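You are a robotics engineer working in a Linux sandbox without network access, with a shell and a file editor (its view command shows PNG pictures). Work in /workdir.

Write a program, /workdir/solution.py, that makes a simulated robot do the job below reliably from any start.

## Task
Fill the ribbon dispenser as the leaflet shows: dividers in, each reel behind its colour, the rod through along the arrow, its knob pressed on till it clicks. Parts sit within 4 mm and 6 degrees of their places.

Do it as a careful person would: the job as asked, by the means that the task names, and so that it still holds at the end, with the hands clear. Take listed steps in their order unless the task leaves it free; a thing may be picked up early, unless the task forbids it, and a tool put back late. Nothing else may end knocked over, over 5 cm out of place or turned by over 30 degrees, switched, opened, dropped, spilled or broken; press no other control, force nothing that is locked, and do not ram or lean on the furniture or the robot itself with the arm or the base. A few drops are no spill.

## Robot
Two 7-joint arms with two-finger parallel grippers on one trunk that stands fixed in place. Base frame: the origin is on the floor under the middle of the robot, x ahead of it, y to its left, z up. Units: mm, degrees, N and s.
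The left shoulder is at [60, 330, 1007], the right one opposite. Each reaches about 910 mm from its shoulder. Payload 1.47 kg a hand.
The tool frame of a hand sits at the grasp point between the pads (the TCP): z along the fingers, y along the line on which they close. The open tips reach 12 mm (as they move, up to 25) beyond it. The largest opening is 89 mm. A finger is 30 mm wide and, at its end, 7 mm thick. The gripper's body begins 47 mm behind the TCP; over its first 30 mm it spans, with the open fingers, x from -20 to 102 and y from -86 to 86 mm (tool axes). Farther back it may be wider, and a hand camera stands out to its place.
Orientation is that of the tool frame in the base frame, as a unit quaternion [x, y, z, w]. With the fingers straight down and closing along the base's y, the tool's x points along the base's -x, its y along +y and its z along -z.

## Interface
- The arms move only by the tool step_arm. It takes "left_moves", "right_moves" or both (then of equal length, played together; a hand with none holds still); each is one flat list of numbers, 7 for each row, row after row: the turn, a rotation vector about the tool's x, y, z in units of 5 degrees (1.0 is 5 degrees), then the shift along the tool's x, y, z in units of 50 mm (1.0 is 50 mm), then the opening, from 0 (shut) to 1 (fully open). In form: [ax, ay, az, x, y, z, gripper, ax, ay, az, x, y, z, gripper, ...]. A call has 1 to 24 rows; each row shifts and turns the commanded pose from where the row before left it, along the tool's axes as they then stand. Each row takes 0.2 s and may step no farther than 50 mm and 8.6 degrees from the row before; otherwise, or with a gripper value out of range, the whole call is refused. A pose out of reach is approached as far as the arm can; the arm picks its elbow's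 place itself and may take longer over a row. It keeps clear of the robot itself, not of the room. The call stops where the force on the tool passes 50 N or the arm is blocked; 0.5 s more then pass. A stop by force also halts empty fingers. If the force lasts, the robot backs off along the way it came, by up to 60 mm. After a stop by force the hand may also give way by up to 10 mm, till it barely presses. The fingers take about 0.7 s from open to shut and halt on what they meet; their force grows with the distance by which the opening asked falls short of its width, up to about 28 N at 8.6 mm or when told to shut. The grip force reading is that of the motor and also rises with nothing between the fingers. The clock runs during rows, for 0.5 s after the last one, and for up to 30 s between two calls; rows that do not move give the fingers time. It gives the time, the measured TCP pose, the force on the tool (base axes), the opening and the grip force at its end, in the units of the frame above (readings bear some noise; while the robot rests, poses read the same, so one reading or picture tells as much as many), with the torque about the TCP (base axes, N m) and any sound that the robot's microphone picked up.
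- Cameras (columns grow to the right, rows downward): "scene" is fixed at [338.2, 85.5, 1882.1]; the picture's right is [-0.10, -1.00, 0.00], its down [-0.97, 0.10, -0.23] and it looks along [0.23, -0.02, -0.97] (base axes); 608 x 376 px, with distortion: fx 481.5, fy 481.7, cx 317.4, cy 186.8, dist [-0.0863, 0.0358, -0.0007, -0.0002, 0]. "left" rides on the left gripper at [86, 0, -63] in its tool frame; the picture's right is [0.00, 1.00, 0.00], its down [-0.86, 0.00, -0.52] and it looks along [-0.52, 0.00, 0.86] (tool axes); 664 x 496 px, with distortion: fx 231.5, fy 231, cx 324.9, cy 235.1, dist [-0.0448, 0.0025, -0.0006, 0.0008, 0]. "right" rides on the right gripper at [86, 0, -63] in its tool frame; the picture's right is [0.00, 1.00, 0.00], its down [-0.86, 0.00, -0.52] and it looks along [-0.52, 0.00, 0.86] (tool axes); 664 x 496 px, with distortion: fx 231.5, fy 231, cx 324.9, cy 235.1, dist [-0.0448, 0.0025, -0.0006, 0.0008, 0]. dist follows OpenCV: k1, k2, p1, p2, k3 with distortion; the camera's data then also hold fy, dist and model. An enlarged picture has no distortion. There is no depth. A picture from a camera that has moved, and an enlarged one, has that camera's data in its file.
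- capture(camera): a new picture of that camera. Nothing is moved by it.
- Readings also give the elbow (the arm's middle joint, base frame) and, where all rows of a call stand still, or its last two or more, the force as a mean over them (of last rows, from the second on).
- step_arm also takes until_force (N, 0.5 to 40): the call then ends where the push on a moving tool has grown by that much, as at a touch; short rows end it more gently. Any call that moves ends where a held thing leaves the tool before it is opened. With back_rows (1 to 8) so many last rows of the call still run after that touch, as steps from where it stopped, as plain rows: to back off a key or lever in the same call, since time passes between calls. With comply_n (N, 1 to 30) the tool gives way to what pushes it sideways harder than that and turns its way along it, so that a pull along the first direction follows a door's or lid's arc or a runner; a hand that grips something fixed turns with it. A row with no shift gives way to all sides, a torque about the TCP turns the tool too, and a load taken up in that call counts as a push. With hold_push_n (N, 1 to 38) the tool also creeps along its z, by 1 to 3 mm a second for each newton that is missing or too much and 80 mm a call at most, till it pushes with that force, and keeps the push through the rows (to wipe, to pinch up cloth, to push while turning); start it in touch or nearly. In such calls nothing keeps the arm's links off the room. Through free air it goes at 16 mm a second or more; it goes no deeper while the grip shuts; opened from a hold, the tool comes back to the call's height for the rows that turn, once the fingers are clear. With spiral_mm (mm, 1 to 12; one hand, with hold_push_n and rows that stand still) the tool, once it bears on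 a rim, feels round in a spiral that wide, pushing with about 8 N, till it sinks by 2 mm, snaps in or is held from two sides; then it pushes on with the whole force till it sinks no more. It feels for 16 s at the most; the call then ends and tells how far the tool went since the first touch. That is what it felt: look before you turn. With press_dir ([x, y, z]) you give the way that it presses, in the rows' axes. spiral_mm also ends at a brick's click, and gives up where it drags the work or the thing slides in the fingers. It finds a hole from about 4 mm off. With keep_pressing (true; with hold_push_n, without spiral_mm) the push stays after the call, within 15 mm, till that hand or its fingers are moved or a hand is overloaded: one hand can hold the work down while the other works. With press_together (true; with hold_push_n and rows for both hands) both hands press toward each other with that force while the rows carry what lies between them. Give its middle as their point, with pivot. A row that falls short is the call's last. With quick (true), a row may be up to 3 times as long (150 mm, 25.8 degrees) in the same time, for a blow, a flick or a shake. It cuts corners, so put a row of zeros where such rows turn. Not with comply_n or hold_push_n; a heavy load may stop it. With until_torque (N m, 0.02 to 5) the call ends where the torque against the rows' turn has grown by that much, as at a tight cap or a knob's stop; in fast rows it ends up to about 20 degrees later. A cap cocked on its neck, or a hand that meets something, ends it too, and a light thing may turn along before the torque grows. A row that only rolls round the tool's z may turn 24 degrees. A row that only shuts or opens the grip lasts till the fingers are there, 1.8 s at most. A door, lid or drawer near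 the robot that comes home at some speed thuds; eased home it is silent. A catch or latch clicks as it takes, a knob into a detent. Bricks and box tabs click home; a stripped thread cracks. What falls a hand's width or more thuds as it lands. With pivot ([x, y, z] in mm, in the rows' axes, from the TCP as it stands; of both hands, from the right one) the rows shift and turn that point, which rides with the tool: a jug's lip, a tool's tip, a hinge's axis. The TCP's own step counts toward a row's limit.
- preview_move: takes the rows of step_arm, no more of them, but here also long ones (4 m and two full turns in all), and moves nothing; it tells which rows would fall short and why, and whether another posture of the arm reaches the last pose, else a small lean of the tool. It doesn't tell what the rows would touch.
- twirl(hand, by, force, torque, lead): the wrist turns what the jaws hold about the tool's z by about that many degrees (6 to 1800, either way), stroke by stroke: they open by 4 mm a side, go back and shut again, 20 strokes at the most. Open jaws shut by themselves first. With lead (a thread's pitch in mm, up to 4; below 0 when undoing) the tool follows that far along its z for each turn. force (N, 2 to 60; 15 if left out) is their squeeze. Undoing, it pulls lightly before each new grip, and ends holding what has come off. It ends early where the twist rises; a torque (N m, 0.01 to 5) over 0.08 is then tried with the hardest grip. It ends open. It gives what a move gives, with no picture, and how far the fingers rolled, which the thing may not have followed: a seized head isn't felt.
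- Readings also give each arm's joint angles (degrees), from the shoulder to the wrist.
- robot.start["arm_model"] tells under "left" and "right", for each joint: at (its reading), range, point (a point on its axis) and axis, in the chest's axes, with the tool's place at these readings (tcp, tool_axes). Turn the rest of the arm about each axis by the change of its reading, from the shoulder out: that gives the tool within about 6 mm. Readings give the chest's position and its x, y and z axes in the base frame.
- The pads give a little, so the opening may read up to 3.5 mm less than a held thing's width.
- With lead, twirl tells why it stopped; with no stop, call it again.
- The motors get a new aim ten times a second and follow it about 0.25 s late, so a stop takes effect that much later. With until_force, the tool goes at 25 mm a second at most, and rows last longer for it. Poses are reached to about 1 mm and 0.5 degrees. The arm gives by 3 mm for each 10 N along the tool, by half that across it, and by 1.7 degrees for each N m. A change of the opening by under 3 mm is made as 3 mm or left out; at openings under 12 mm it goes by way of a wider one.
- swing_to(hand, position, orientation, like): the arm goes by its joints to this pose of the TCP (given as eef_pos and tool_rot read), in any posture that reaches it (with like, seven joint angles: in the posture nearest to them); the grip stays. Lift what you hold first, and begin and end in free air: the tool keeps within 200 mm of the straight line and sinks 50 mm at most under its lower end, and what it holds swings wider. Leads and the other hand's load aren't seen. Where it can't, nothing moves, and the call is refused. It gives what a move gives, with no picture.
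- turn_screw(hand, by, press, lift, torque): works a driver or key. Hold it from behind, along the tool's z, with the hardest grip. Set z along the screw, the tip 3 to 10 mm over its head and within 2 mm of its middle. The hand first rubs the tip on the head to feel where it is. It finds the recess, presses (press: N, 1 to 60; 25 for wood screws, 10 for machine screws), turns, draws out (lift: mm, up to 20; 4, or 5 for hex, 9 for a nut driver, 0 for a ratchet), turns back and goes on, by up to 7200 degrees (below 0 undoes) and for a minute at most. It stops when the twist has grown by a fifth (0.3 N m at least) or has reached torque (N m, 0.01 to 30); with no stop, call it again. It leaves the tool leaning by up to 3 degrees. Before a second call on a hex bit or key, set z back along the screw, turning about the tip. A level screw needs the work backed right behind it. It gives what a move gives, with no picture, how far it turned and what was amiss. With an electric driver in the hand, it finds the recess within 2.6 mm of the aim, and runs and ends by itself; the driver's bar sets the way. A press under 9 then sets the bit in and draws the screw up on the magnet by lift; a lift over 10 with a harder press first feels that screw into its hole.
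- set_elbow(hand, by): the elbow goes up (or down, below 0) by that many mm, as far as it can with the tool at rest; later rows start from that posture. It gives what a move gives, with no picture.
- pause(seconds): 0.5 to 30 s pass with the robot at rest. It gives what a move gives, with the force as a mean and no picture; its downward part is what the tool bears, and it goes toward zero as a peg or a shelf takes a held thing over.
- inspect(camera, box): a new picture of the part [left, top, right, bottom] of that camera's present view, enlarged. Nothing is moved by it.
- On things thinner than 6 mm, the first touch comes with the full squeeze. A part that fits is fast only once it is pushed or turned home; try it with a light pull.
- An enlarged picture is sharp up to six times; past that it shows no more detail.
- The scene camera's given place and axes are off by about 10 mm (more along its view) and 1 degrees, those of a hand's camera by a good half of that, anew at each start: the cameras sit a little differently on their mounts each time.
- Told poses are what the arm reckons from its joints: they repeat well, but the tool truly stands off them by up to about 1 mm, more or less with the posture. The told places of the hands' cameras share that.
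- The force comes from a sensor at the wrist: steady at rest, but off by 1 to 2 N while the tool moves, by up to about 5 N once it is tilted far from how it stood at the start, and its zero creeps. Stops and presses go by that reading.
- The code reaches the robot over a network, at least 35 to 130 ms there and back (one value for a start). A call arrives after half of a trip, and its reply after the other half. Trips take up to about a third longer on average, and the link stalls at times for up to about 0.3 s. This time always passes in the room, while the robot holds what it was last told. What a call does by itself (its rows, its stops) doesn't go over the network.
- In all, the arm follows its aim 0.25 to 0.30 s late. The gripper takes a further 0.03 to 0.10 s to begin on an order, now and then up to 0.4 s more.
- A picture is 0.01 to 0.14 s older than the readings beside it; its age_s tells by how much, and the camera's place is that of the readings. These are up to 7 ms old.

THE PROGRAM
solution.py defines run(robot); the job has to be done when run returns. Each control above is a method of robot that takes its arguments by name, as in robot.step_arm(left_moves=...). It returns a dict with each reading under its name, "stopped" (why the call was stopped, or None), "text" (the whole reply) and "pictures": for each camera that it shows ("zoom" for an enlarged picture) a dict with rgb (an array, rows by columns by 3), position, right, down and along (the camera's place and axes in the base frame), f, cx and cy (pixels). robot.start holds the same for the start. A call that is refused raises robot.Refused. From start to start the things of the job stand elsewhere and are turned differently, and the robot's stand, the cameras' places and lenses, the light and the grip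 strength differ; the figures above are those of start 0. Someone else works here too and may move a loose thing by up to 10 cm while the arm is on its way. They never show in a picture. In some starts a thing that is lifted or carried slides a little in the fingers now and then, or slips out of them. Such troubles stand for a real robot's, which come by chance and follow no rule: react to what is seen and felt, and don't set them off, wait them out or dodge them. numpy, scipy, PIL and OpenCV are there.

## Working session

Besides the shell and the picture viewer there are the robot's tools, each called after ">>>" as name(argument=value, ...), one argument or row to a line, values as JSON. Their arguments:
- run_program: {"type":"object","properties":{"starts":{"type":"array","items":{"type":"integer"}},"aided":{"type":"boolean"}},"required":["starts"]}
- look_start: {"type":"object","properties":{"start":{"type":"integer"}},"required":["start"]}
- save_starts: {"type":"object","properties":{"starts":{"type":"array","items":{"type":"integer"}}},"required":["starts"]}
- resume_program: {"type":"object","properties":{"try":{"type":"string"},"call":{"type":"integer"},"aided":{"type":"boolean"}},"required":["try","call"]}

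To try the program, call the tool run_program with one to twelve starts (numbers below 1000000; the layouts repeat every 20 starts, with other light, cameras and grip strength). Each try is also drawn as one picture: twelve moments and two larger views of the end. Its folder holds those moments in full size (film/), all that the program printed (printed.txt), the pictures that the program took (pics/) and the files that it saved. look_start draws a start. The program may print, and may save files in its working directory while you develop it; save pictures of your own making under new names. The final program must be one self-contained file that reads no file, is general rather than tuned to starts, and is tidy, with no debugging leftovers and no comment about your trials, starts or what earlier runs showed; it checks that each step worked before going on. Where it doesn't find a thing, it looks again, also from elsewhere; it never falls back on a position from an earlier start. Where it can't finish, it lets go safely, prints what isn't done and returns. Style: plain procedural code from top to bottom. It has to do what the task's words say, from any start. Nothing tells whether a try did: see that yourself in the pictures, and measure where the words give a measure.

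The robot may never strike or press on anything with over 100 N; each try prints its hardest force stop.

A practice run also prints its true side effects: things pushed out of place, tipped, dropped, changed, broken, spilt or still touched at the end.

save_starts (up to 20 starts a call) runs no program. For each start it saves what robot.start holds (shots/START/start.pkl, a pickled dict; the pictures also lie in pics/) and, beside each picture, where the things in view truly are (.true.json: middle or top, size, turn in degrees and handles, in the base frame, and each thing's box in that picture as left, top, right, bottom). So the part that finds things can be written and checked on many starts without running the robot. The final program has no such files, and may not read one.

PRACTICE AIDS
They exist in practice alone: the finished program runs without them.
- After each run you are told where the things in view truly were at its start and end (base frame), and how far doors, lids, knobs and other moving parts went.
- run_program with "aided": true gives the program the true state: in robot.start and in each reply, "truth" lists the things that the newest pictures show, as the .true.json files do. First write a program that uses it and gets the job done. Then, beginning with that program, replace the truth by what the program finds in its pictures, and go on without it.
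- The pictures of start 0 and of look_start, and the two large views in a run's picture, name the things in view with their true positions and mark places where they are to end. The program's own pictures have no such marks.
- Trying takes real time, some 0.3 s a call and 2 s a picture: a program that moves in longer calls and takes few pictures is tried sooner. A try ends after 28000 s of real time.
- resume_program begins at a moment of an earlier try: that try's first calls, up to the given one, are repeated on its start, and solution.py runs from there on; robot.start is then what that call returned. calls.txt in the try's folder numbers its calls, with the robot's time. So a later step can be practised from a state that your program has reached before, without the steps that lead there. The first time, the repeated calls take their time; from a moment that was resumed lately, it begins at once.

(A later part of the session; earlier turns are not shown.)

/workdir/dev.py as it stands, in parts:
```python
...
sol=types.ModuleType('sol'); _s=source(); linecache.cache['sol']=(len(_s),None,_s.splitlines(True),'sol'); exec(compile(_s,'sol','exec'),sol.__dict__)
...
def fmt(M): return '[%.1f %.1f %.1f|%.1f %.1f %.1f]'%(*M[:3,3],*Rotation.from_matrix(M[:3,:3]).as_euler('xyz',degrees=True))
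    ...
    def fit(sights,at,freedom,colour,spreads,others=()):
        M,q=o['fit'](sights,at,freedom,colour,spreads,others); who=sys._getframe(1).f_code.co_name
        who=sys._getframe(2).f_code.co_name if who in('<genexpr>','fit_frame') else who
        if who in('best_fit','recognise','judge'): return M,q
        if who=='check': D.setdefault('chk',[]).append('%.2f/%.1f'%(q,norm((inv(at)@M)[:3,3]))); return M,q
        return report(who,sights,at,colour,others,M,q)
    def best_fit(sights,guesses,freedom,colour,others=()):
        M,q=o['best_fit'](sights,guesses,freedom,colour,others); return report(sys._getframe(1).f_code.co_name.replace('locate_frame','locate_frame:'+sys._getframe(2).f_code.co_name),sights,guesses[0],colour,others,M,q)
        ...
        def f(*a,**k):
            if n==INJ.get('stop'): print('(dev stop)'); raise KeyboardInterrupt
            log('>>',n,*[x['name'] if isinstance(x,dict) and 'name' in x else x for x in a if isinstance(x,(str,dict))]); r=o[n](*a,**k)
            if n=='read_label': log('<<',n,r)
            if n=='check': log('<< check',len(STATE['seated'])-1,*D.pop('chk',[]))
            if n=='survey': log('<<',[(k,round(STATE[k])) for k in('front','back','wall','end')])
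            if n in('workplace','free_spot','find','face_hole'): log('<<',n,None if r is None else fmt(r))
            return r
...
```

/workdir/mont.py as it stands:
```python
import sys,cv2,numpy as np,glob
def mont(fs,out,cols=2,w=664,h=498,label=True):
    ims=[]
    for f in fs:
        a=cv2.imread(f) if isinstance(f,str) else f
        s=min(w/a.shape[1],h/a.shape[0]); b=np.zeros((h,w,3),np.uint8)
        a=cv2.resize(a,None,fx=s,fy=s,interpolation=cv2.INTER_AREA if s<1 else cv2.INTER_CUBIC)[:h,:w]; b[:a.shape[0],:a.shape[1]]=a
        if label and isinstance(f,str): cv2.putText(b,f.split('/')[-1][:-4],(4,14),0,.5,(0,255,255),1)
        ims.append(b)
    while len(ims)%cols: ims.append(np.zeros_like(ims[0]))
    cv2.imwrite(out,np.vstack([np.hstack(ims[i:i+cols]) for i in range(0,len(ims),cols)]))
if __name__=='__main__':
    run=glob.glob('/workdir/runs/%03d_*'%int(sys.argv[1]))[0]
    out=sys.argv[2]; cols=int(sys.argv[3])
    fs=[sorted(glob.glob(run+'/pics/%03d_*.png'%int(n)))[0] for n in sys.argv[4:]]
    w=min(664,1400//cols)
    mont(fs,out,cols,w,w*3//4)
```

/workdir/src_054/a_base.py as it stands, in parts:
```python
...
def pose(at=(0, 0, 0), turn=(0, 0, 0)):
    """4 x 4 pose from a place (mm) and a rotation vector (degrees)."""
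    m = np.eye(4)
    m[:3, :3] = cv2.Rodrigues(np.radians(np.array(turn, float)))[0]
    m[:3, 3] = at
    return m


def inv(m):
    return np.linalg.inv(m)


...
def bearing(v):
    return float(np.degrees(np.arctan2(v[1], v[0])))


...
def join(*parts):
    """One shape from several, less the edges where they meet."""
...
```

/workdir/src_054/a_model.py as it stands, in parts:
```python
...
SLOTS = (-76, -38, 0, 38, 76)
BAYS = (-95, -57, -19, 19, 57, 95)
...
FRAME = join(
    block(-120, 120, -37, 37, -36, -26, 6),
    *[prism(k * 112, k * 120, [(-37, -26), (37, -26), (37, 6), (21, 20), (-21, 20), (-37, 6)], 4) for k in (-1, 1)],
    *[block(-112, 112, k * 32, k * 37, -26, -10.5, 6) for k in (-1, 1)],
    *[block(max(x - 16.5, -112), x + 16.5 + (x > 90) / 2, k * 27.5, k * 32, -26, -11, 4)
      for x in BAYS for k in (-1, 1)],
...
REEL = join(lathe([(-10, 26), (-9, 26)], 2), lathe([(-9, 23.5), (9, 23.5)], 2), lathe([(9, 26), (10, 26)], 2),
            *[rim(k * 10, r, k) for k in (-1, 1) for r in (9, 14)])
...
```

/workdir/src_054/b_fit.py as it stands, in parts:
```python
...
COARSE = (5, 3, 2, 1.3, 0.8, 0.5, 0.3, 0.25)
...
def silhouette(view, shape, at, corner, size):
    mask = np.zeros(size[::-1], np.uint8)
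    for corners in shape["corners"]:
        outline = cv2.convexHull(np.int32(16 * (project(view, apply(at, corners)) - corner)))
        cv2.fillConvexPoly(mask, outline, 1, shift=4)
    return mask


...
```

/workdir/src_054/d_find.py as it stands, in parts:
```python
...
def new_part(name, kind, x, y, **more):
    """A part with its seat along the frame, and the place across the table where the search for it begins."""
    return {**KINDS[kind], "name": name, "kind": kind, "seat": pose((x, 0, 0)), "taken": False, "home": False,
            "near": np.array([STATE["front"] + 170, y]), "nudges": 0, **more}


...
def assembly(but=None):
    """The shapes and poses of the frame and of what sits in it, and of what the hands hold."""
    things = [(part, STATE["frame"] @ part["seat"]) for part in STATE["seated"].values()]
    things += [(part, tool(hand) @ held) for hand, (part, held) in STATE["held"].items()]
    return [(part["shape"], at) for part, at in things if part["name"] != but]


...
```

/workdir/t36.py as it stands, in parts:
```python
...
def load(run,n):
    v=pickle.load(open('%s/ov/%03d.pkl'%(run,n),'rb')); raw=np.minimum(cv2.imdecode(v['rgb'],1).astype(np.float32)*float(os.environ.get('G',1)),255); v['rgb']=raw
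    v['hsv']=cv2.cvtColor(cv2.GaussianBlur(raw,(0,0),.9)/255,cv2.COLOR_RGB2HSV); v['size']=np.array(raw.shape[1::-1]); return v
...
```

View /workdir/my/m240b.png

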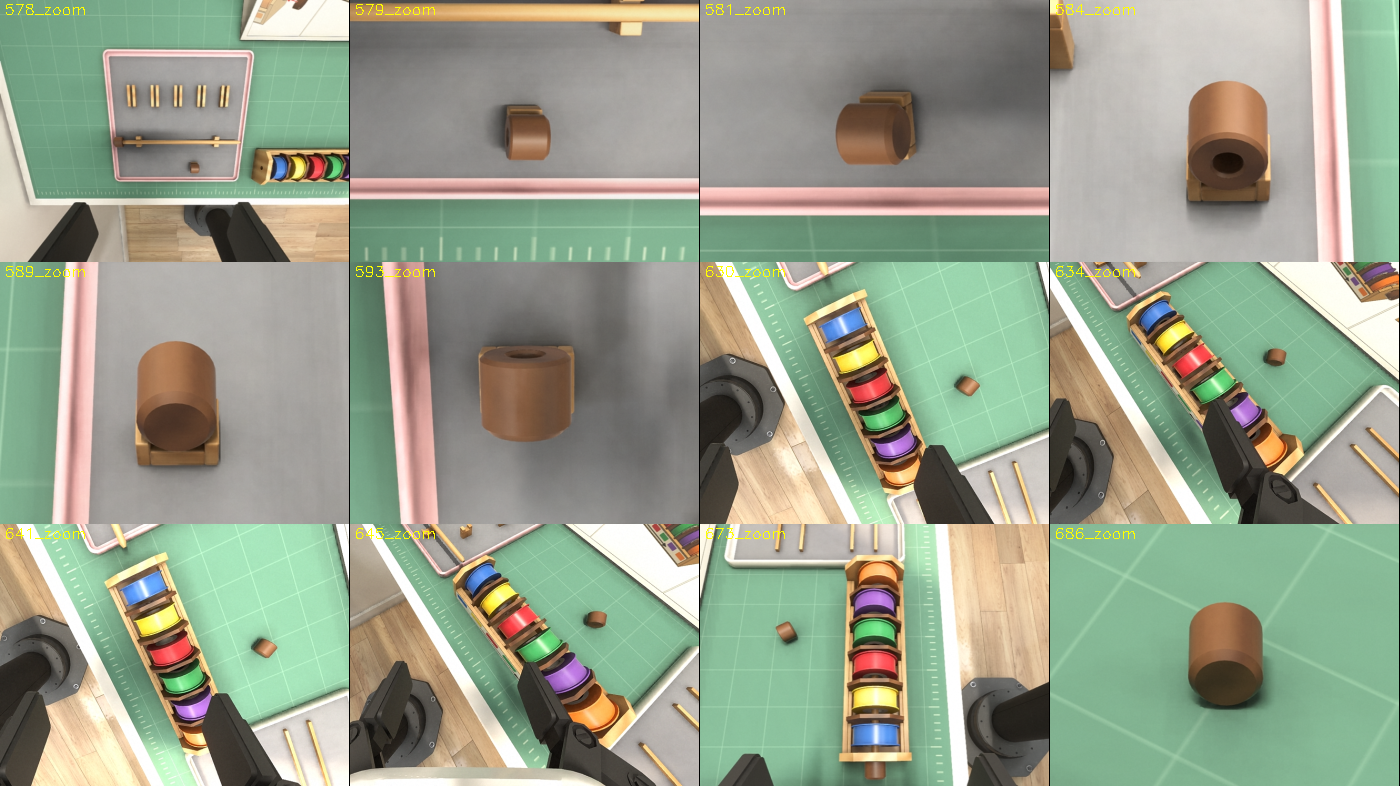

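```bash
cd /workdir && cat tchk.py; cat dev.py | head -80; cat src/b_fit.py
```

```text
import dev,sys,glob,re
from dev import *
run='runs/012_start1'
S=sol.STATE
parts=[sol.new_part(f"d{n}","divider",x,0) for n,x in enumerate(SLOTS[::-1])]+[sol.new_part(c,"reel",x,0,colour=c) for c,x in zip("blue yellow red green purple orange".split(),BAYS)]+[sol.new_part("rod","rod",-HALF,0),sol.new_part("knob","knob",HALF+10.5,0)]
for n,count,y in((98,1,-64),(205,4,-64),(241,5,-64),(273,6,-64),(390,9,-64),(450,11,-64),(457,11,-64),(580,12,-75),(586,12,-75),(640,13,-61)):
    try: v=loadview(run,n)
    except Exception as e: print(n,e); continue
    S.update(frame=pose((495,y,776),(0,0,-90)),held={},seated={p['name']:p for p in parts[:count]})
    S['frame'],q=sol.fit_frame([v]); out=[]
    for p in parts:
        seat=S['frame']@p['seat']
        fr={"divider":(2,1,1,1,2,1),"reel":(3,2,1,0,3,4)}.get(p['kind'],(3,.5,.5,0,.2,.2))
        at,sh=sol.fit([(v,p['shape'])],seat,fr,p['colour'],COARSE[1:],sol.assembly(p['name'])+[(FRAME,S['frame'])])
        off=inv(seat)@at; out.append('%.2f/%.1f'%(sh,norm(off[:3,3])))
    print(n,v['hand'][0],count,'%.2f'%q,*out)
"""development helpers: loads src/*.py into one namespace"""
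import glob,pickle,sys,time,types,os,linecache
from mont import mont
def source(): return ''.join(open(f).read() for f in sorted(glob.glob('/workdir/%s/*.py'%os.environ.get('SRC','src'))))
sol=types.ModuleType('sol'); _s=source(); linecache.cache['sol']=(len(_s),None,_s.splitlines(True),'sol'); exec(compile(_s,'sol','exec'),sol.__dict__)
globals().update({k:v for k,v in sol.__dict__.items() if not k.startswith('__')})
np.set_printoptions(precision=2,suppress=True,linewidth=200)
def overlay(v,items,scale=1):
    a=np.clip(v['rgb'],0,255).astype(np.uint8)[...,::-1].copy()
    if scale!=1: a=cv2.resize(a,None,fx=scale,fy=scale,interpolation=cv2.INTER_CUBIC)
    for s,M,*o in items:
        P,u,n,out=sol.seen_edges(v,s,M,list(o[0] if o else [])+list(v.get('hidden by',[])))
        for p,m,k in zip(u,n,out):
            t=m[::-1]*[1,-1]*1.5; p=(p+.5)*scale-.5
            cv2.line(a,tuple(((p-t)*16).astype(int)),tuple(((p+t)*16).astype(int)),(255,0,255) if k else (255,255,0),1,cv2.LINE_AA,4)
    return a
def fmt(M): return '[%.1f %.1f %.1f|%.1f %.1f %.1f]'%(*M[:3,3],*Rotation.from_matrix(M[:3,:3]).as_euler('xyz',degrees=True))
def fmte(M): return '[%.2f %.2f %.2f|%.2f %.2f %.2f]'%(*M[:3,3],*turn_of(M))
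D={'n':0,'fit':0,'truth':[],'f':None,'views':{}}
def log(*a):
    if D['f'] is None: D['f']=open('log.txt','w',buffering=1); print(os.getcwd(),file=D['f'])
    print(*a,file=D['f'])
def name_of(s): return next((k for k in('FRAME','DIVIDER','REEL','ROD','KNOB') if getattr(sol,k) is s),'shape')
def caller():
    return next(sys._getframe(k).f_code.co_name for k in range(3,9) if sys._getframe(k).f_code.co_name not in('go','steer','f','jaws','move'))
def hook():
    import warnings; warnings.simplefilter('ignore'); cv2.setNumThreads(1)
    o=dict(sol.__dict__); os.makedirs('ov',exist_ok=True)
    import json,random
    INJ=json.load(open('/workdir/inject.json')) if os.path.exists('/workdir/inject.json') else {}
    def inject(kw):
        st=[f.f_code.co_name for f,_ in __import__('traceback').walk_stack(None)]
        hand=next(k[:-6] for k in kw if k.endswith('_moves'))
        if 'carry' not in st or hand not in sol.STATE['held'] or 'let_go' in st: return False
        if 'rng' not in D: D['rng']=random.Random(str(sol.STATE['robot'].start['right_eef_pos'])+str(INJ.get('seed'))); D['drops']={}
        kind=sol.STATE['held'][hand][0]['kind']; rows=np.reshape(kw[hand+'_moves'],(-1,7)); R=D['rng']
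        if D['drops'].get(kind,0)>=INJ.get('max',1) or R.random()>INJ.get(kind,0)*(INJ.get('lift',1) if 'lift' in st else INJ.get('carry',1)): return False
        k=len(rows) if 'lift' in st or R.random()<INJ.get('end',.5) else R.randint(2,len(rows)); D['drops'][kind]=D['drops'].get(kind,0)+1
        w=min((reading(hand,'gripper_width')+R.uniform(9,14))/89,1)
        o['call']('step_arm',**{hand+'_moves':rows[:k].ravel().tolist()}); D['n']+=1
        kw[hand+'_moves']=[0,0,0,0,0,0,w]*3+[0]*21; log('INJECT',kind,'lift' if 'lift' in st else 'carry',D['n']+1); print('(injected drop: %s)'%kind); return True
    def call(name,**kw):
        hit=name=='step_arm' and INJ and inject(kw)
        r=o['call'](name,**kw); D['n']+=1
        if hit: r['stopped']='injected'
        if r.get('truth') is not None and r.get('pictures'): 
            D['truth']=r['truth']; K=D.setdefault('known',[])
            for t in r['truth']:
                same=[k for k in K if k[0]==t['name']]; c=np.array(t['centre']); row=[t['name'],c,t.get('yaw'),t.get('tilt')]
                k=min(same,key=lambda k:norm(k[1]-c)) if same else None
                if k is None or norm(k[1]-c)>4:
                    if k is not None and 'divider' not in t['name']: K[:]=[u for u in K if u is not k]
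                    K.append(row); log('   TRUE',D['n'],t['name'],t['centre'],t.get('yaw'),t.get('tilt'),'new' if k is None else 'was %s'%k[1])
        if r.get('stopped') or 'sound' in r.get('text','').lower() or 'heard' in r.get('text','').lower(): log('   ! call',D['n'],r.get('stopped'),[l for l in r['text'].splitlines() if 'sound' in l.lower() or 'heard' in l.lower()])
        return r
    def move(hand,*goals,**kw):
        ok=o['move'](hand,*goals,**kw); M=tool(hand); j=reading(hand,'joint angles')
        e=''
        if goals: e='err %s %s'%(M[:3,3]-goals[-1][:3,3],turn_of(M@inv(goals[-1])))
        log(' c%d %s %s:'%(D['n'],caller(),hand[0]),M[:3,3].round(1),'h%.0f'%wrap(heading_of(M)),e,'w',reading(hand,'gripper_width'),'F',reading(hand,'ft_force'),'j',np.round(j).astype(int),'' if ok else 'STOP')
        return ok
    def look(hand,*a,**kw):
        v=o['look'](hand,*a,**kw); v['n']=D['n']; v['truth']=D['truth']; v['hand']=hand
        pickle.dump({**v,'rgb':cv2.imencode('.png',np.clip(v['rgb'],0,255).round().astype(np.uint8))[1],'hsv':None,'over frame':None,'tints':{},'state':{k:STATE.get(k) for k in('front','back','wall','end','table','frame','middle','workplace')},'seated':[(p['name'],p['kind'],p['seat']) for p in STATE['seated'].values()],'tool':tool(hand),'w':reading(hand,'gripper_width')},open('ov/%03d.pkl'%D['n'],'wb'))
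        return v
    def fit(sights,at,freedom,colour,spreads,others=()):
        M,q=o['fit'](sights,at,freedom,colour,spreads,others); who=sys._getframe(1).f_code.co_name
        who=sys._getframe(2).f_code.co_name if who in('<genexpr>','fit_frame') else who
        if who in('best_fit','recognise','judge'): return M,q
        if who=='check': D.setdefault('chk',[]).append('%.2f/%.1f'%(q,norm((inv(at)@M)[:3,3]))); return M,q
        return report(who,sights,at,colour,others,M,q)
    def best_fit(sights,guesses,freedom,colour,others=()):
        M,q=o['best_fit'](sights,guesses,freedom,colour,others); return report(sys._getframe(1).f_code.co_name.replace('locate_frame','locate_frame:'+sys._getframe(2).f_code.co_name),sights,guesses[0],colour,others,M,q)
    def recognise(views,part,poses):
        M,q=o['recognise'](views,part,poses); return report('recognise',[(v,part['shape']) for v in views],poses[0],part['colour'],sol.assembly(part['name']),M,q)
    def report(who,sights,at,colour,others,M,q):
        D['fit']+=1; nm=name_of(sights[0][1])
        key={'FRAME':'frame','DIVIDER':'divider','REEL':colour+' satin','ROD':'ribbon rod','KNOB':'knob'}.get(nm,'?')
        c=apply(M,[(0,0,-8) if nm=='FRAME' else (0,0,-3) if nm=='DIVIDER' else (118.5,0,0) if nm=='ROD' else (0,0,0)])[0]
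        T=sorted([t for t in sights[-1][0].get('truth') or [] if key in t['name']],key=lambda t:norm(t['centre']-c))


# ---------------------------------------------------------------- fitting shapes to pictures

COARSE = (5, 3, 2, 1.3, 0.8, 0.5, 0.3, 0.25)
FINE = (0.8, 0.5, 0.3, 0.25, 0.2)


def project(view, points):
    local = apply(inv(view["camera"]), points)
    return local[..., :2] / np.maximum(local[..., 2:], 1.0) * view["f"] + view["centre"]


def on_level(view, pixels, height):
    """Where the rays through these pixels meet a level plane."""
    flat = (np.asarray(pixels, float) - view["centre"]) / view["f"]
    rays = np.concatenate([flat, np.ones_like(flat[..., :1])], -1) @ view["camera"][:3, :3].T
    eye = view["camera"][:3, 3]
    return eye + rays * (height - eye[2]) / np.minimum(rays[..., 2:], -0.05)


def sample(image, pixels):
    pixels = pixels.astype(np.float32)
    return cv2.remap(image, pixels[..., 0], pixels[..., 1], cv2.INTER_LINEAR, borderMode=cv2.BORDER_REPLICATE)


def tint(view, colour):
    """How surely each pixel has that colour, from 0 to 1. Brown is yellower in the shade or amid the green mat,
    and pale wood in glare; orange is more vivid than brown. Against the frame, whose shade is brown too, the darker
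    and redder counts more."""
    if colour not in view["tints"]:
        hue, saturation, value = cv2.split(view["hsv"])
        if colour == "black":
            sure = (0.36 - value) / 0.12
        elif colour == "finger":
            sure = (1.3 * np.percentile(value, 8) + 0.18 - value) / 0.12
        elif colour == "frame":
            sure = np.maximum(tint(view, "wood"), 0.7 * (1 - tint(view, "mat")) * (1 - tint(view, "black")))
        else:
            middle, width, least, most = COLOURS[colour]
            vivid = (saturation + 0.4 * value - 0.82) / 0.06
            limits = [(saturation - least) / 0.06, (most - saturation) / 0.06] + [vivid] * (colour == "orange")
            if colour == "brown":
                limits += [3 - vivid, np.where(view["over frame"], (29 - hue + 8 * saturation - 12 * value) / 9, 1)]
                amid = cv2.blur(tint(view, "mat"), (int(view["f"] / 4),) * 2) * np.clip(5.5 - 10 * value, 0, 1)
                shade = np.maximum(100 * (0.33 - value), np.where(view["over frame"], 5, 28 * amid))
                hue = np.clip(middle, hue - shade, hue)
            elif colour in ("wood", "timber"):
                hue = np.clip(middle, hue - 130 * np.maximum(value - 0.8, 0), hue)
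            sure = np.min([(width - abs(wrap(hue - middle))) / 3, *limits], axis=0) + 0.5
        view["tints"][colour] = np.clip(sure, 0, 1).astype(np.float32)
    return view["tints"][colour]


def seen_edges(view, shape, at, others):
    """The shape's edge points in view, their pixels, outward normals there, and which lie on its outline."""
    eye = apply(inv(at), view["camera"][:3, 3])
    edges = shape["edges"]
    sight = unit(eye - edges[:, :3])
    front1, front2 = (edges[:, 6:9] * sight).sum(1), (edges[:, 9:] * sight).sum(1)
    sharp = (edges[:, 6:9] * edges[:, 9:]).sum(1) < 0.9
    pixels = project(view, apply(at, edges[:, :3]))
    height, width = view["rgb"].shape[:2]
    keep = ((front1 * front2 <= 0) | (sharp & (front1 > 0))) & (abs((edges[:, 3:6] * sight).sum(1)) < 0.97)
    keep &= (pixels > 4).all(1) & (pixels < (width - 5, height - 5)).all(1)
    keep[keep] = ~blocked(shape, edges[keep, :3], eye)
    for other, where in others:
        into = inv(where) @ at
        keep[keep] = ~blocked(other, apply(into, edges[keep, :3]), apply(into, eye))
    edges, sight, pixels = edges[keep], sight[keep], pixels[keep]
    out = unit(np.cross(edges[:, 3:6], sight))
    out *= np.where((out * (edges[:, 6:9] + edges[:, 9:])).sum(1) < 0, -1, 1)[:, None]
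    outline = ~blocked(shape, eye + 3 * (edges[:, :3] + 0.4 * out - eye), eye)
    normals = unit(project(view, apply(at, edges[:, :3] + 0.1 * edges[:, 3:6])) - pixels)[:, ::-1] * (1, -1)
    away = project(view, apply(at, edges[:, :3] + 0.1 * out)) - pixels
    return edges[:, :3], pixels, normals * np.where((normals * away).sum(1) < 0, -1, 1)[:, None], outline


def match_edges(view, shape, at, colour, spread, others):
    """For each edge point, how many pixels off the picture shows that edge, and how clearly."""
    points, pixels, normals, outline = seen_edges(view, shape, at, others)
    keep = outline | (spread < 1.1)
    if keep.sum() < 4:
        return None
    points, pixels, normals, outline = points[keep], pixels[keep], normals[keep], outline[keep]
    zoom = view["f"] / np.median(np.linalg.norm(apply(at, points) - view["camera"][:3, 3], axis=1))
    width = max(spread * zoom, 1.0)
    steps = np.arange(-int(2.5 * width) - 5, int(2.5 * width) + 6)
    line = pixels[:, None] + normals[:, None] * steps[:, None]
    along = (normals[:, ::-1] * (1, -1))[:, None]
    rgb = sum(sample(view["rgb"], line + k * along) for k in (-1.5, 0, 1.5)) / 3
    slope = np.linalg.norm(rgb[:, 4:-2] - rgb[:, 2:-4], axis=2)
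    sharp = slope / (slope + 0.06 * (rgb[:, 3:-3].mean(2) + 30))
    own, mat = sample(tint(view, colour), line), sample(tint(view, "mat"), line)
    contrast = np.maximum(own[:, :-6] - own[:, 6:], 0.6 * (mat[:, 6:] - mat[:, :-6]) * (colour != "frame"))
    if colour == "brown":
        light = rgb.sum(2) + 1
        contrast = np.maximum(contrast, own[:, :-6] * np.minimum(3 - 3 * light[:, :-6] / light[:, 6:], 0.7))
    clear = sharp * np.where(outline[:, None], 0.15 + np.clip(contrast, 0, 0.85), 0.6)
    clear[:, 1:-1] *= (slope[:, 1:-1] >= slope[:, 2:]) & (slope[:, 1:-1] > slope[:, :-2])
    best = 1 + (clear * np.exp(-0.5 * (steps[3:-3] / width) ** 2))[:, 1:-1].argmax(1)
    rows = np.arange(len(points))
    a, b, c = (slope[rows, best + k] for k in (-1, 0, 1))
    offset = steps[3:-3][best] + np.clip(0.5 * (a - c) / np.minimum(a - 2 * b + c, -1e-6), -0.5, 0.5)
    return {"points": points, "pixels": pixels, "normals": normals, "outline": outline, "offset": offset,
            "clear": clear[rows, best], "sharp": sharp[rows, best] * (clear[rows, best] > 0),
            "width": np.full(len(rows), width), "zoom": np.full(len(rows), zoom)}


def fit(sights, at, freedom, colour, spreads, others=()):
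    """Refine a pose from (view, shape) pairs. Freedom is the doubt in its own x, y, z, then in the turns about them.
    Gives the pose and the share of its outline that the pictures bear out."""
    freedom = np.maximum(np.array(freedom, float), 1e-4)
    x = np.zeros(6)
    for spread in spreads:
        now = at @ pose(x[:3], x[3:])
        nudged = [at @ pose(y[:3], y[3:]) for y in x + 0.01 * np.eye(6)]
        found = []
        for view, shape in sights:
            m = match_edges(view, shape, now, colour, spread, [*others, *view["hidden by"]])
            if m:
                m["rate"] = np.stack([((project(view, apply(n, m["points"])) - m["pixels"]) * m["normals"]).sum(1)
                                      for n in nudged], 1) / 0.01
                found.append(m)
        if not found:
            return now, 0.0
        m = {key: np.concatenate([f[key] for f in found]) for key in found[0]}
        step = np.zeros(6)
        for cut in (2.5, 1.5, 1.0, 0.8, 0.8, 0.8):
            miss = m["offset"] - m["rate"] @ step
            weight = m["clear"] ** 2 / (1 + (miss / (cut * m["width"])) ** 2) ** 2 / m["width"] ** 2
            normal = m["rate"].T @ (m["rate"] * weight[:, None]) + np.diag(freedom ** -2)
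            step = np.linalg.solve(normal, m["rate"].T @ (weight * m["offset"]) - x / freedom ** 2)
        x += step
    good = (m["clear"] > 0.25) & (abs(miss) < np.maximum(0.6 * m["zoom"], 1.2))
    return at @ pose(x[:3], x[3:]), float(good[m["outline"]].sum() / max(m["outline"].sum(), 8))


def best_fit(sights, tries, freedom, colour, others=()):
    """The best fit from several guesses; a later guess has to be clearly better."""
    fits = [fit(sights, guess, freedom, colour, COARSE, others) for guess in tries]
    return next(f for f in fits if f[1] >= max(share for _, share in fits) - 0.04)


def silhouette(view, shape, at, corner, size):
    mask = np.zeros(size[::-1], np.uint8)
    for corners in shape["corners"]:
        outline = cv2.convexHull(np.int32(16 * (project(view, apply(at, corners)) - corner)))
        cv2.fillConvexPoly(mask, outline, 1, shift=4)
    return mask


def rummage(views, shape, colour, around, others):
    """Search at random about a place for poses whose silhouettes cover much of the colour and little else.
    Many groups of poses improve side by side. Gives the best of each, best first."""
    chance = np.random.default_rng(0)
    hull = ConvexHull(np.vstack(shape["corners"]))
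    faces = hull.points[hull.simplices]
    areas = np.linalg.norm(np.cross(faces[:, 1] - faces[:, 0], faces[:, 2] - faces[:, 0]), axis=1)
    drawn = np.searchsorted(np.cumsum(areas), (np.arange(240) + 0.5) / 240 * areas.sum())
    points, normals = np.einsum("pk,pkj->pj", chance.dirichlet((1, 1, 1), 240), faces[drawn]), hull.equations[drawn, :3]
    images = [tint(view, colour) - 0.8 * cv2.blur(tint(view, colour), (121, 121)) - 0.2 for view in views]
    for (view, image), (other, at) in product(zip(views, images), others):
        image[silhouette(view, other, at, 0, view["size"]) > 0] *= other is FRAME
    groups, each = 48, 40
    turns, places = np.tile(np.eye(3), (groups, 1, 1)), np.tile(around, (groups, 1))
    for size in (12, 6, 5, 4, 3, 3, 2, 2, 1.5, 1.5, 1, 1):
        steps = chance.normal(0, size, (groups * each, 6)) * (np.arange(groups * each) % each > 0)[:, None]
        turns = Rotation.from_rotvec(steps[:, 3:] * (0.05 if size < 12 else 1)).as_matrix() @ turns.repeat(each, 0)
        places = places.repeat(each, 0) + steps[:, :3]
        world = points @ turns.transpose(0, 2, 1) + places[:, None]
        scores = -np.clip(STATE["table"] - 1 - world[..., 2], 0, 3).sum(1)
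        for view, image in zip(views, images):
            facing = np.einsum("nj,njk->nk", unit(view["camera"][:3, 3] - places), turns) @ normals.T
            scores += (np.maximum(facing, 0) * sample(image, project(view, world))).sum(1)
        best = scores.reshape(groups, each).argmax(1) + np.arange(groups) * each
        turns, places, scores = turns[best], places[best], scores[best]
    return [pose(places[k], turn_of(turns[k])) for k in np.argsort(-scores)]


def likeness(view, image, shape, at, reach):
    """Slide the shape level, by up to reach pixels, to where its silhouette best covers the image's bright part."""
    pixels = project(view, apply(at, np.vstack(shape["corners"])))
    corner = pixels.min(0).astype(int) - 4
    size = np.minimum(pixels.max(0).astype(int) + 6 - corner, 500)
    inner = silhouette(view, shape, at, corner, size)
    ring = cv2.dilate(inner, np.ones((7, 7), np.uint8)) - inner
    window = cv2.warpAffine(image, np.float32(np.c_[np.eye(2), reach - corner]), tuple(size + 2 * reach))
    pattern = np.float32(inner / max(inner.sum(), 1) - ring / max(ring.sum(), 1))
    _, score, _, place = cv2.minMaxLoc(cv2.matchTemplate(window, pattern, cv2.TM_CCORR))
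    origin = project(view, at[:3, 3]) + place - reach
    return score, pose(on_level(view, origin, at[2, 3]) - at[:3, 3]) @ at
```

```bash
cd /workdir && sed -n 80,140p dev.py; cat runs/054_start240/pics/721_zoom.json; cat res.py; cat slips.py
```

```text
        T=sorted([t for t in sights[-1][0].get('truth') or [] if key in t['name']],key=lambda t:norm(t['centre']-c))
        log(' fit%d %s %s pics %s q%.2f'%(D['fit'],who,nm,[v['n'] for v,_ in sights],q),fmt(M),'moved',fmte(inv(at)@M),('vs truth %s yaw %s tilt %s'%((c-T[0]['centre']).round(1),T[0].get('yaw'),T[0].get('tilt'))) if T else '')
        for v,s in sights: cv2.imwrite('ov/f%03d_%03d.jpg'%(D['fit'],v['n']),overlay(v,[(s,M,others)]))
        return M,q
    sol.call,sol.move,sol.look,sol.fit,sol.best_fit,sol.recognise=call,move,look,fit,best_fit,recognise
    def loud(*a): print(*a); log('PRINT',*a)
    sol.print=loud
    def traced(n):
        def f(*a,**k):
            if n==INJ.get('stop'): print('(dev stop)'); raise KeyboardInterrupt
            log('>>',n,*[x['name'] if isinstance(x,dict) and 'name' in x else x for x in a if isinstance(x,(str,dict))]); r=o[n](*a,**k)
            if n=='read_label': log('<<',n,r)
            if n=='check': log('<< check',len(STATE['seated'])-1,*D.pop('chk',[]))
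            if n=='survey': log('<<',[(k,round(STATE[k])) for k in('front','back','wall','end')])
            if n in('workplace','free_spot','find','face_hole'): log('<<',n,None if r is None else fmt(r))
            return r
        return f
    for n in('survey','find','read_label','workplace','move_frame','check','insert_divider','insert_reel','insert_rod','clear_line','take','free_spot','put_down','let_go','face_hole','nudge','make_room','start_rod','hold_frame','press_knob'): setattr(sol,n,traced(n))
    globals().update(call=call,move=move,look=look,fit=fit)
def loadview(run,n):
    v=pickle.load(open('%s/ov/%03d.pkl'%(run,n),'rb')); v['rgb']=cv2.imdecode(v['rgb'],1).astype(np.float32)
    v['hsv']=cv2.cvtColor(cv2.GaussianBlur(v['rgb'],(0,0),.9)/255,cv2.COLOR_RGB2HSV); v['size']=np.array(v['rgb'].shape[1::-1])
    v['over frame']=sol.silhouette(v,sol.FRAME,v['state']['frame'],0,v['size'])>0; return v
{"position": [541.8, -72.0, 1021.7], "right": [1.0, -0.0003, 0.001], "down": [-0.0001, -0.9788, -0.2047], "along": [0.001, 0.2047, -0.9788], "f": 427.1, "cx": 330.6, "cy": 334.1, "age_s": 0.038}"""summary of a run from the logs"""
import sys,glob,re
for d in sorted(glob.glob('/workdir/runs/%03d_*'%int(sys.argv[1])),key=lambda d:int(d.split('start')[1])):
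    L=open(d+'/log.txt').read()
    print(d.split('_')[1],open(d+'/calls.txt').read().splitlines()[-1].split()[:2],re.findall(r'PRINT (.*)',L))
import glob,re
n=0
for f in sorted(glob.glob('runs/0[0-9][0-9]_*/log.txt')):
    L=open(f).read().splitlines(); n+=1
    for i,l in enumerate(L):
        if 'left the tool' in l and l.startswith('   !') and not any('INJECT' in x for x in L[max(0,i-4):i]):
            nxt=next((x for x in L[i:i+3] if re.match(r' c\d+ ',x)),'')
            prev=next((x for x in L[i::-1] if re.match(r' c\d+ ',x)),'')
            what=next((x for x in L[i::-1] if x.startswith(('>> take','>> move_frame'))),'')
            land=next((x for x in L[i:i+25] if 'TRUE' in x),'')
            g=lambda s:re.sub(r'\.\d*| h-?\d.*| err.*|^ c\d+ | [lr]:','',s)
            print(f[5:-8].replace('_start',':'),what[3:].replace('take ',''),(re.findall(r'row \d+',l)+[''])[0],'|',g(prev),'->',g(nxt),'|',re.sub(r'.*TRUE \d+ [a-z ]+| was.*|\.0','',land))
print(n)
```

```bash
cd /workdir && cat > reeloff.py <<'EOF'
"""lateral offsets of the reels in pictures of a run: reeloff.py RUN X Y pic..."""
import sys,json,glob
from dev import *
S=sol.STATE
def picview(f):
    j=json.load(open(f[:-4]+'.json')); rgb=cv2.imread(f)[...,::-1].astype(np.float32)
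    cam=pose(j['position']); cam[:3,:3]=np.array([j['right'],j['down'],j['along']]).T
    hsv=cv2.cvtColor(rgb/255,cv2.COLOR_RGB2HSV); g=rgb[(abs(hsv[...,0]-145)<40)&(abs(hsv[...,1]-.32)<.16)]
    if len(g)>3000: c=np.median(g,0)/sol.MAT; rgb=np.float32(rgb/(c/c.mean()))
    v={'rgb':cv2.GaussianBlur(rgb,(0,0),.8),'tints':{},'size':np.array(rgb.shape[1::-1]),'hsv':cv2.cvtColor(cv2.GaussianBlur(rgb,(0,0),1.2)/255,cv2.COLOR_RGB2HSV),'f':j['f'],'centre':np.array([j['cx'],j['cy']]),'camera':cam,'hidden by':[]}
    v['over frame']=sol.silhouette(v,sol.FRAME,S['frame'],0,v['size'])>0
    return v
parts=[sol.new_part.__call__ for _ in ()]
S.update(front=400,table=740)
parts=[sol.new_part(f"d{n}","divider",x,0) for n,x in enumerate(SLOTS[::-1])]+[sol.new_part(c,"reel",x,0,colour=c) for c,x in zip("blue yellow red green purple orange".split(),BAYS)]
def measure(f,x,y,count=11):
    S.update(frame=pose((x,y,776),(0,0,-90)),held={},seated={p['name']:p for p in parts[:count]})
    v=picview(f)
    at,q=sol.best_fit([(v,FRAME)],[S['frame']@pose((d,e,0)) for d in (0,-8,8,-16,16) for e in (0,-5,5)],(6,6,4,1,1,3),'frame',sol.assembly('frame')+[]); S['frame']=at
    S['seated']['frame']={'name':'frame','shape':FRAME,'seat':pose()}
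    out=[]
    for p in parts[5:count]:
        seat=at@p['seat']; m,sh=sol.fit([(v,REEL)],seat,(3,4,1,0,3,4),p['colour'],COARSE[1:],sol.assembly(p['name']))
        o=inv(seat)@m; out.append('%s %.1f,%.1f,%.0fd(%.2f)'%(p['name'][0],o[0,3],o[1,3],bearing(o[:3,0]),sh))
    return '%s q%.2f '%(fmt(at),q)+' '.join(out)
if __name__=='__main__':
    for n in sys.argv[4:]:
        print(n,measure('runs/%s/pics/%03d_zoom.png'%(sys.argv[1],int(n)),float(sys.argv[2]),float(sys.argv[3])))
EOF
python3 reeloff.py 054_start240 542 35 562 565 573 630 634 641 645 673 704 721; python3 -c "
from mont import mont
fs=['runs/054_start240/pics/%03d_zoom.png'%n for n in (531,535,542,545,546,548,551,562,565,573)]
mont(fs,'my/m240b.png',5,280,210)
"
```

```text
562 [542.3 19.7 778.5|-0.0 -0.4 -90.3] q0.90 b 0.0,0.0,-0d(0.00) y 0.0,0.0,-0d(0.00) r 1.3,0.5,0d(0.80) g 2.0,0.7,-0d(0.87) p 0.4,0.6,0d(0.83) o -0.8,-0.6,1d(0.00)
565 [542.7 23.1 778.9|-0.2 -0.2 -90.3] q0.37 b 0.0,0.0,0d(0.00) y 0.0,0.0,0d(0.00) r 0.0,0.0,0d(0.00) g -0.0,0.0,0d(0.00) p 3.4,0.5,0d(1.00) o 0.2,0.4,0d(0.08)
573 [542.0 19.3 773.6|-0.4 -0.4 -90.0] q0.94 b -0.3,0.3,-1d(0.78) y -0.3,0.2,0d(0.76) r 0.4,0.5,0d(0.75) g 0.3,0.8,-0d(0.74) p 0.4,0.6,-0d(0.72) o 0.3,-3.9,0d(0.25)
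630 [537.4 19.0 776.9|-0.3 -0.2 -90.1] q0.81 b 0.3,0.4,-0d(0.77) y 0.6,0.1,0d(0.80) r 1.2,0.3,0d(0.88) g 1.2,0.7,-0d(0.88) p 1.2,0.6,0d(0.88) o 1.2,-3.9,-1d(0.59)
634 [536.9 20.6 772.6|-0.3 -0.2 -90.0] q0.70 b 0.1,0.1,-1d(0.94) y 0.6,-0.0,-0d(0.89) r 1.7,-0.0,-0d(0.82) g 0.9,0.4,-0d(0.70) p 0.6,0.4,0d(0.51) o 1.1,-3.5,-1d(0.46)
641 [537.5 19.0 776.8|-0.2 -0.1 -90.1] q0.75 b 0.3,0.4,-0d(0.82) y 0.6,0.1,0d(0.76) r 1.2,0.4,0d(0.86) g 1.1,0.7,0d(0.88) p 1.1,0.4,-0d(0.58) o 1.5,-3.8,-1d(0.39)
645 [537.4 20.5 772.4|-0.5 -0.2 -90.1] q0.72 b 0.0,0.0,-1d(0.89) y 0.5,-0.1,-0d(0.89) r 1.7,-0.0,-0d(0.79) g 0.9,0.4,-0d(0.57) p 0.6,0.4,0d(0.59) o 0.8,1.2,5d(0.29)
673 [548.9 24.3 785.5|0.2 0.6 -89.3] q0.93 b 1.5,0.1,-0d(0.87) y 0.6,0.0,0d(0.75) r 1.6,0.3,-0d(0.77) g 1.5,0.6,-0d(0.77) p 1.3,0.4,-0d(0.73) o 1.2,-4.0,-1d(0.60)
704 [545.1 20.3 776.4|-0.1 -0.4 -90.0] q0.93 b 0.0,-0.0,0d(0.00) y 0.0,0.0,0d(0.00) r 0.0,0.0,0d(0.00) g 0.0,0.0,0d(0.00) p 0.5,0.6,0d(0.84) o 0.7,-3.9,0d(0.74)
721 [543.0 34.0 773.4|-0.4 -0.3 -89.8] q0.91 b -0.3,-0.1,-1d(0.74) y 0.0,-0.1,0d(0.76) r 0.6,0.2,0d(0.69) g 0.3,0.4,-0d(0.63) p 0.5,0.5,-0d(0.65) o 0.8,4.0,0d(0.52)
```

View /workdir/my/m240b.png

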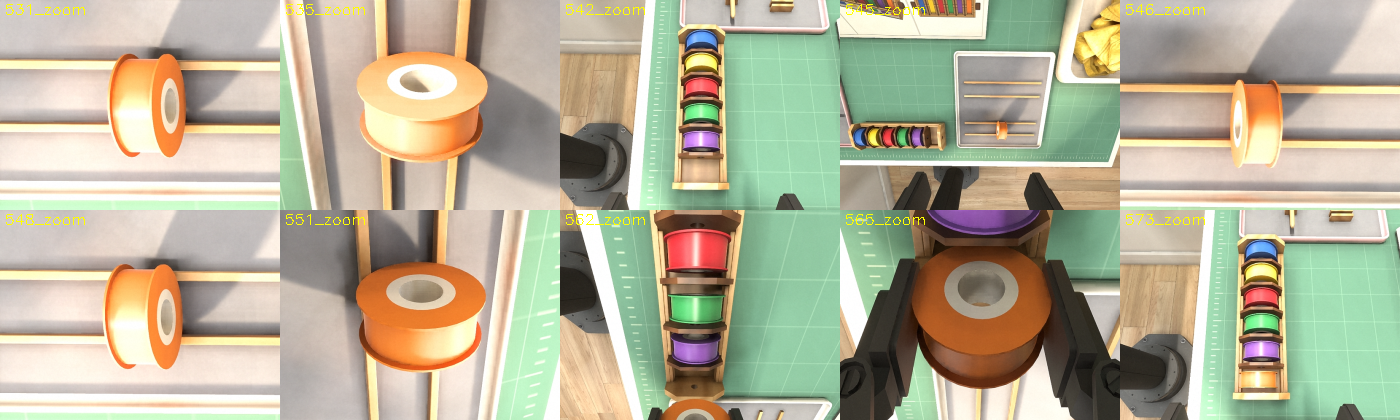

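```bash
cd /workdir && ls runs/054_start243/pics/*_zoom.png | head -48 | sed 's/.*\///' | tr '\n' ' '; python3 - <<'EOF'
import json,glob
P=sorted(glob.glob('/workdir/runs/054_start243/pics/*_zoom.json'),key=lambda p:int(p.split('/')[-1].split('_')[0]))
print()
for p in P[14:44]:
    j=json.load(open(p)); print(p.split('/')[-1],j['position'],j['along'])
EOF
sed -n 60,125p runs/054_start243/calls.txt | awk '{printf "%s:%s:%s ",$1,$2,substr($NF,1,2)}'; python3 slips.py
```

```text
006_zoom.png 008_zoom.png 010_zoom.png 013_zoom.png 015_zoom.png 021_zoom.png 023_zoom.png 026_zoom.png 028_zoom.png 030_zoom.png 037_zoom.png 043_zoom.png 049_zoom.png 050_zoom.png 053_zoom.png 057_zoom.png 058_zoom.png 060_zoom.png 064_zoom.png 069_zoom.png 074_zoom.png 080_zoom.png 086_zoom.png 089_zoom.png 1001_zoom.png 1002_zoom.png 1004_zoom.png 1007_zoom.png 1008_zoom.png 1010_zoom.png 1013_zoom.png 1019_zoom.png 1020_zoom.png 1022_zoom.png 1025_zoom.png 1026_zoom.png 1028_zoom.png 102_zoom.png 1031_zoom.png 1035_zoom.png 1036_zoom.png 1038_zoom.png 1041_zoom.png 1042_zoom.png 1044_zoom.png 1047_zoom.png 1048_zoom.png 1050_zoom.png 
053_zoom.json [556.8, 393.1, 1012.6] [-0.2821, -0.003, -0.9594]
057_zoom.json [576.2, 69.5, 1103.6] [-0.2796, -0.0007, -0.9601]
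058_zoom.json [576.2, 69.5, 1103.7] [-0.2796, -0.0007, -0.9601]
060_zoom.json [556.2, -182.7, 1013.1] [-0.2782, -0.0014, -0.9605]
064_zoom.json [487.4, 118.1, 932.1] [0.1177, -0.4691, -0.8752]
069_zoom.json [487.6, 125.1, 931.8] [0.1639, -0.6795, -0.7152]
074_zoom.json [576.4, 228.7, 1103.7] [-0.2815, 0.0051, -0.9595]
080_zoom.json [575.5, -229.7, 1104.5] [-0.2743, 0.0004, -0.9617]
086_zoom.json [620.9, -65.8, 962.6] [-0.5013, -0.1235, -0.8565]
089_zoom.json [620.9, -67.1, 887.4] [-0.501, -0.1235, -0.8567]
102_zoom.json [268.8, -125.7, 932.8] [0.6957, 0.0004, -0.7183]
109_zoom.json [489.3, -12.9, 1020.9] [0.0009, -0.2052, -0.9788]
112_zoom.json [576.2, 203.3, 1103.9] [-0.2767, 0.0023, -0.9609]
113_zoom.json [576.2, 203.3, 1103.9] [-0.2768, 0.0023, -0.9609]
116_zoom.json [556.5, 37.9, 1013.7] [-0.2807, -0.0072, -0.9598]
120_zoom.json [698.3, 132.5, 935.0] [-0.2745, -0.0003, -0.9616]
136_zoom.json [490.0, -12.8, 1021.0] [0.0012, -0.2076, -0.9782]
142_zoom.json [574.8, -124.7, 1104.4] [-0.2765, -0.001, -0.9611]
143_zoom.json [574.9, -124.8, 1104.3] [-0.2765, -0.0008, -0.961]
145_zoom.json [554.5, 179.5, 1014.0] [-0.2761, -0.0013, -0.9611]
151_zoom.json [696.0, 82.6, 936.6] [-0.2709, 0.001, -0.9626]
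159_zoom.json [551.4, -201.1, 955.9] [-0.2784, -0.0053, -0.9605]
165_zoom.json [551.8, -203.0, 903.9] [-0.2784, 0.0058, -0.9604]
166_zoom.json [551.8, -203.0, 903.9] [-0.2785, 0.0059, -0.9604]
167_zoom.json [489.1, -378.5, 944.5] [0.0013, 0.4028, -0.9153]
168_zoom.json [489.1, -378.5, 944.5] [0.0013, 0.4028, -0.9153]
181_zoom.json [489.7, -13.1, 1021.4] [0.0043, -0.2034, -0.9791]
184_zoom.json [576.5, 203.4, 1104.0] [-0.2773, -0.0001, -0.9608]
185_zoom.json [576.5, 203.4, 1104.0] [-0.2774, -0.0, -0.9608]
187_zoom.json [555.6, 275.1, 1013.2] [-0.2778, -0.0003, -0.9607]
60:90.0:st 61:90.1:in 62:92.7:sw 63:95.0:st 64:96.7:sw 65:98.2:st 66:98.3:in 67:99.5:sw 68:101.0:st 69:103.2:sw 70:105.5:st 71:105.5:in 72:107.3:st 73:107.4:in 74:111.1:st 75:112.5:st 76:117.3:st 77:119.6:st 78:121.1:st 79:122.7:st 80:123.9:st 81:129.6:sw 82:131.1:st 83:131.2:in 84:132.3:st 85:135.1:sw 86:136.6:st 87:139.3:sw 88:140.8:st 89:140.9:in 90:144.6:sw 91:146.0:st 92:146.1:in 93:148.9:in 94:151.2:st 95:151.3:in 96:154.4:sw 97:156.9:st 98:157.0:in 99:158.1:st 100:160.7:st 101:162.4:st 102:164.8:st 103:170.3:st 104:171.8:st 105:173.0:st 106:174.5:st 107:176.1:st 108:178.4:sw 109:179.8:st 110:182.6:sw 111:184.1:st 112:184.2:in 113:187.3:sw 114:188.8:st 115:191.7:sw 116:193.9:st 117:194.0:in 118:198.4:in 119:201.3:st 120:201.4:in 121:205.3:sw 122:206.7:st 123:209.4:sw 124:211.8:st 125:211.9:in 011:10   | travel [576  237 919] -> travel [464 -42 849] | [177, -96, 48] 43 90
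013:10 left divider 1 row 6 | take [577 285 789] -> carry [567 285 854] | 
013:10 left divider 5 row 6 | take [579 429 788] -> carry [571 429  854] | 
013:2 move_frame row 6 | move_frame [520  51 768] -> move_frame [545   25 786] | [528, 60, 768] -5 0
014:10 left divider 5 row 6 | take [575 237 787] -> carry [574 233  853] | 
015:14 left divider 2 row 7 | take [731 329 787] -> carry [581  -9 853] | [589, 0, 781] -94 90
015:5 move_frame row 6 | move_frame [ 525  -133  768] -> move_frame [ 494  -115  787] | [525, -144, 768] -172 0
015:8 left divider 1 row 6 | take [680 181 788] -> carry [675 171 852] | 
016:6 left divider 1 row 7 | take [631  280 787] -> carry [628 259 853] | [643, 280, 768] -90 0
017:11 left divider 2 row 6 | take [631 181 787] -> carry [630 180 851] | 
017:16 left divider 2 row 21 | carry [731 135 853] -> carry [ 585 -105  854 ] | [598, -120, 762] 0 91
017:16 left divider 2 row 6 | take [731 182 787] -> carry [731 182 854 ] | [732, 181, 768] -90 0
018:16 left divider 3 row 5 | take [731 134 788] -> carry [731 134 847] | 
018:16 left divider 3 row 8 | carry [697 114 834] -> carry [668 210 836] | [700, 210, 755] -175 91
020:1 left divider 2 row 3 | take [ 477 -104  779] -> take [ 481 -110   796 ] | [507, -70, 768] -88 0
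020:1 left divider 2 row 1 | take [ 492 -108  779] -> take [ 495 -114  795] | [528, -73, 768] -85 0
020:14 left divider 2 row 4 | carry [702  93 853] -> put_down [701  92 822] | [737, 92, 763] -90 0
020:14 left divider 4 row 6 | take [730 378 787 ] -> carry [730 378 852] | [732, 379, 768] -90 0
020:16 left divider 3 row 6 | take [730 327 788] -> carry [730 327 852] | 
020:3 left divider 1 row 23 | carry [587  -3 832] -> carry [593  -49 840] | [579, -65, 742] 7 90
021:19 left divider 4 row 6 | take [580 329 787] -> carry [580 329 851] | 
021:19 left divider 4 row 7 | take [577 329 787 ] -> carry [577 329 851] | [577, 329, 768] -90 0
022:2 right knob row 7 | carry [418  58 838] -> carry [445  14 838] | [407, 110, 749] -44 0
022:5 move_frame row 10 | move_frame [ 461  -108  768] -> move_frame [ 494 -115  790] | [504, -133, 768] -165 0
022:7 left divider 2 row 7 | take [730 180  786] -> carry [729 179 854] | [743, 182, 768] -90 4
022:7 left divider 4 row 5 | take [730 275 787] -> carry [730  276 851] | 
022:7 right knob row 6 | take [711 -85 770] -> carry [711 -86 840] | [685, -87, 751] 124 90
023:104 left divider 3 row 6 | take [625 376 788] -> carry [625 376 851] | [617, 376, 768] -93 0
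023:110 left divider 1 row 16 | carry [576 285 853] -> carry [549  60 854] | [537, -4, 768] -90 0
023:110 left divider 1 row 3 | take [555 166 777] -> carry [553 167 802] | [590, 384, 768] -95 0
024:104 left knob row 1 | put_down [611  13 787] -> put_down [611  13 787] | [611, -6, 751] -77 90
025:117 left divider 2 row 18 | carry [681  84 873] -> carry [ 545 -140  874] | [573, -83, 768] -174 90
025:117 left divider 4 row 8 | take [681 276 788 ] -> carry [680 276 872] | [683, 298, 755] 90 108
025:119 left divider 1 row 6 | take [581 234 788] -> carry [580 234 860] | 
025:119 left divider 4 row 5 | take [581  332 788] -> carry [581 332 857] | 
025:120 left divider 2 row 9 | take [654 109  783] -> carry [654 108 873] | 
028:120 left divider 2 row 22 | carry [681 234 872] -> carry [532  -10 871] | [172, 58, 48] 100 90
028:120 left divider 5 row 5 | carry [627  78 850 ] -> carry [630   34 850] | [650, 67, 742] -143 90
028:120 left divider 4 row 11 | carry [638  61 850] -> carry [635 -36 849] | [646, -35, 742] -178 90
029:120 move_frame row 21 | move_frame [581  -9 768] -> move_frame [539  29 790] | [565, 28, 768] -105 0
029:131 left divider 1 row 5 | take [630 182  788] -> carry [630 181 856] | 
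030:122 left divider 5 row 3 | take [546 -42 807 ] -> carry [544 -41 842] | 
030:139 move_frame row 7 | move_frame [517  15 768] -> move_frame [545  25 791] | [534, 36, 768] 37 0
031:138 left divider 1 row 23 | carry [531  330 873 ] -> carry [492  41 872] | [364, 87, 771] -97 90
031:138 left divider 1 row 5 | take [530 283 787] -> carry [530 283 856] | 
031:139 left divider 1 row 6 | take [580 233 788 ] -> carry [580 233 863] | 
031:139 left divider 1 row 8 | take [581 281 788] -> carry [580 282 874] | 
032:145 right divider 1 row 7 | carry [369 -40 865] -> put_down [366 -40 797] | [404, -67, 742] 32 90
032:145 left divider 1 row 5 | put_down [368 -28 788] -> put_down [369 -29 776] | [378, -72, 742] -82 90
033:146 left divider 3 row 7 | take [630 328 787] -> carry [630 328 871] | [624, 347, 759] 164 90
033:148 right knob row 4 | carry [661 -88 836] -> put_down [661 -88  802] | [655, -98, 749] 77 0
033:151 move_frame row 18 | move_frame [508 -52 768] -> move_frame [593 -63 790] | [606, -38, 768] -3 0
050:1006 left divider 1 row 3 | take [ 504 -169  810] -> carry [ 504 -169  842] | [498, -203, 768] -91 0
050:1006 left divider 1 row 3 | take [ 505 -178  806] -> carry [ 505 -177   838] | [502, -128, 774] -92 1
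051:225 left divider 2 row 18 | carry [531  84 873] -> carry [ 497 -110  873] | [495, -95, 760] 4 102
052:1000 left divider 5 row 7 | take [524 102 798] -> carry [524 102 873] | [529, 113, 762] 0 93
052:1000 left divider 5 row 4 | take [521  93 787] -> carry [519  94 834 ] | [530, 114, 781] -29 90
181
```

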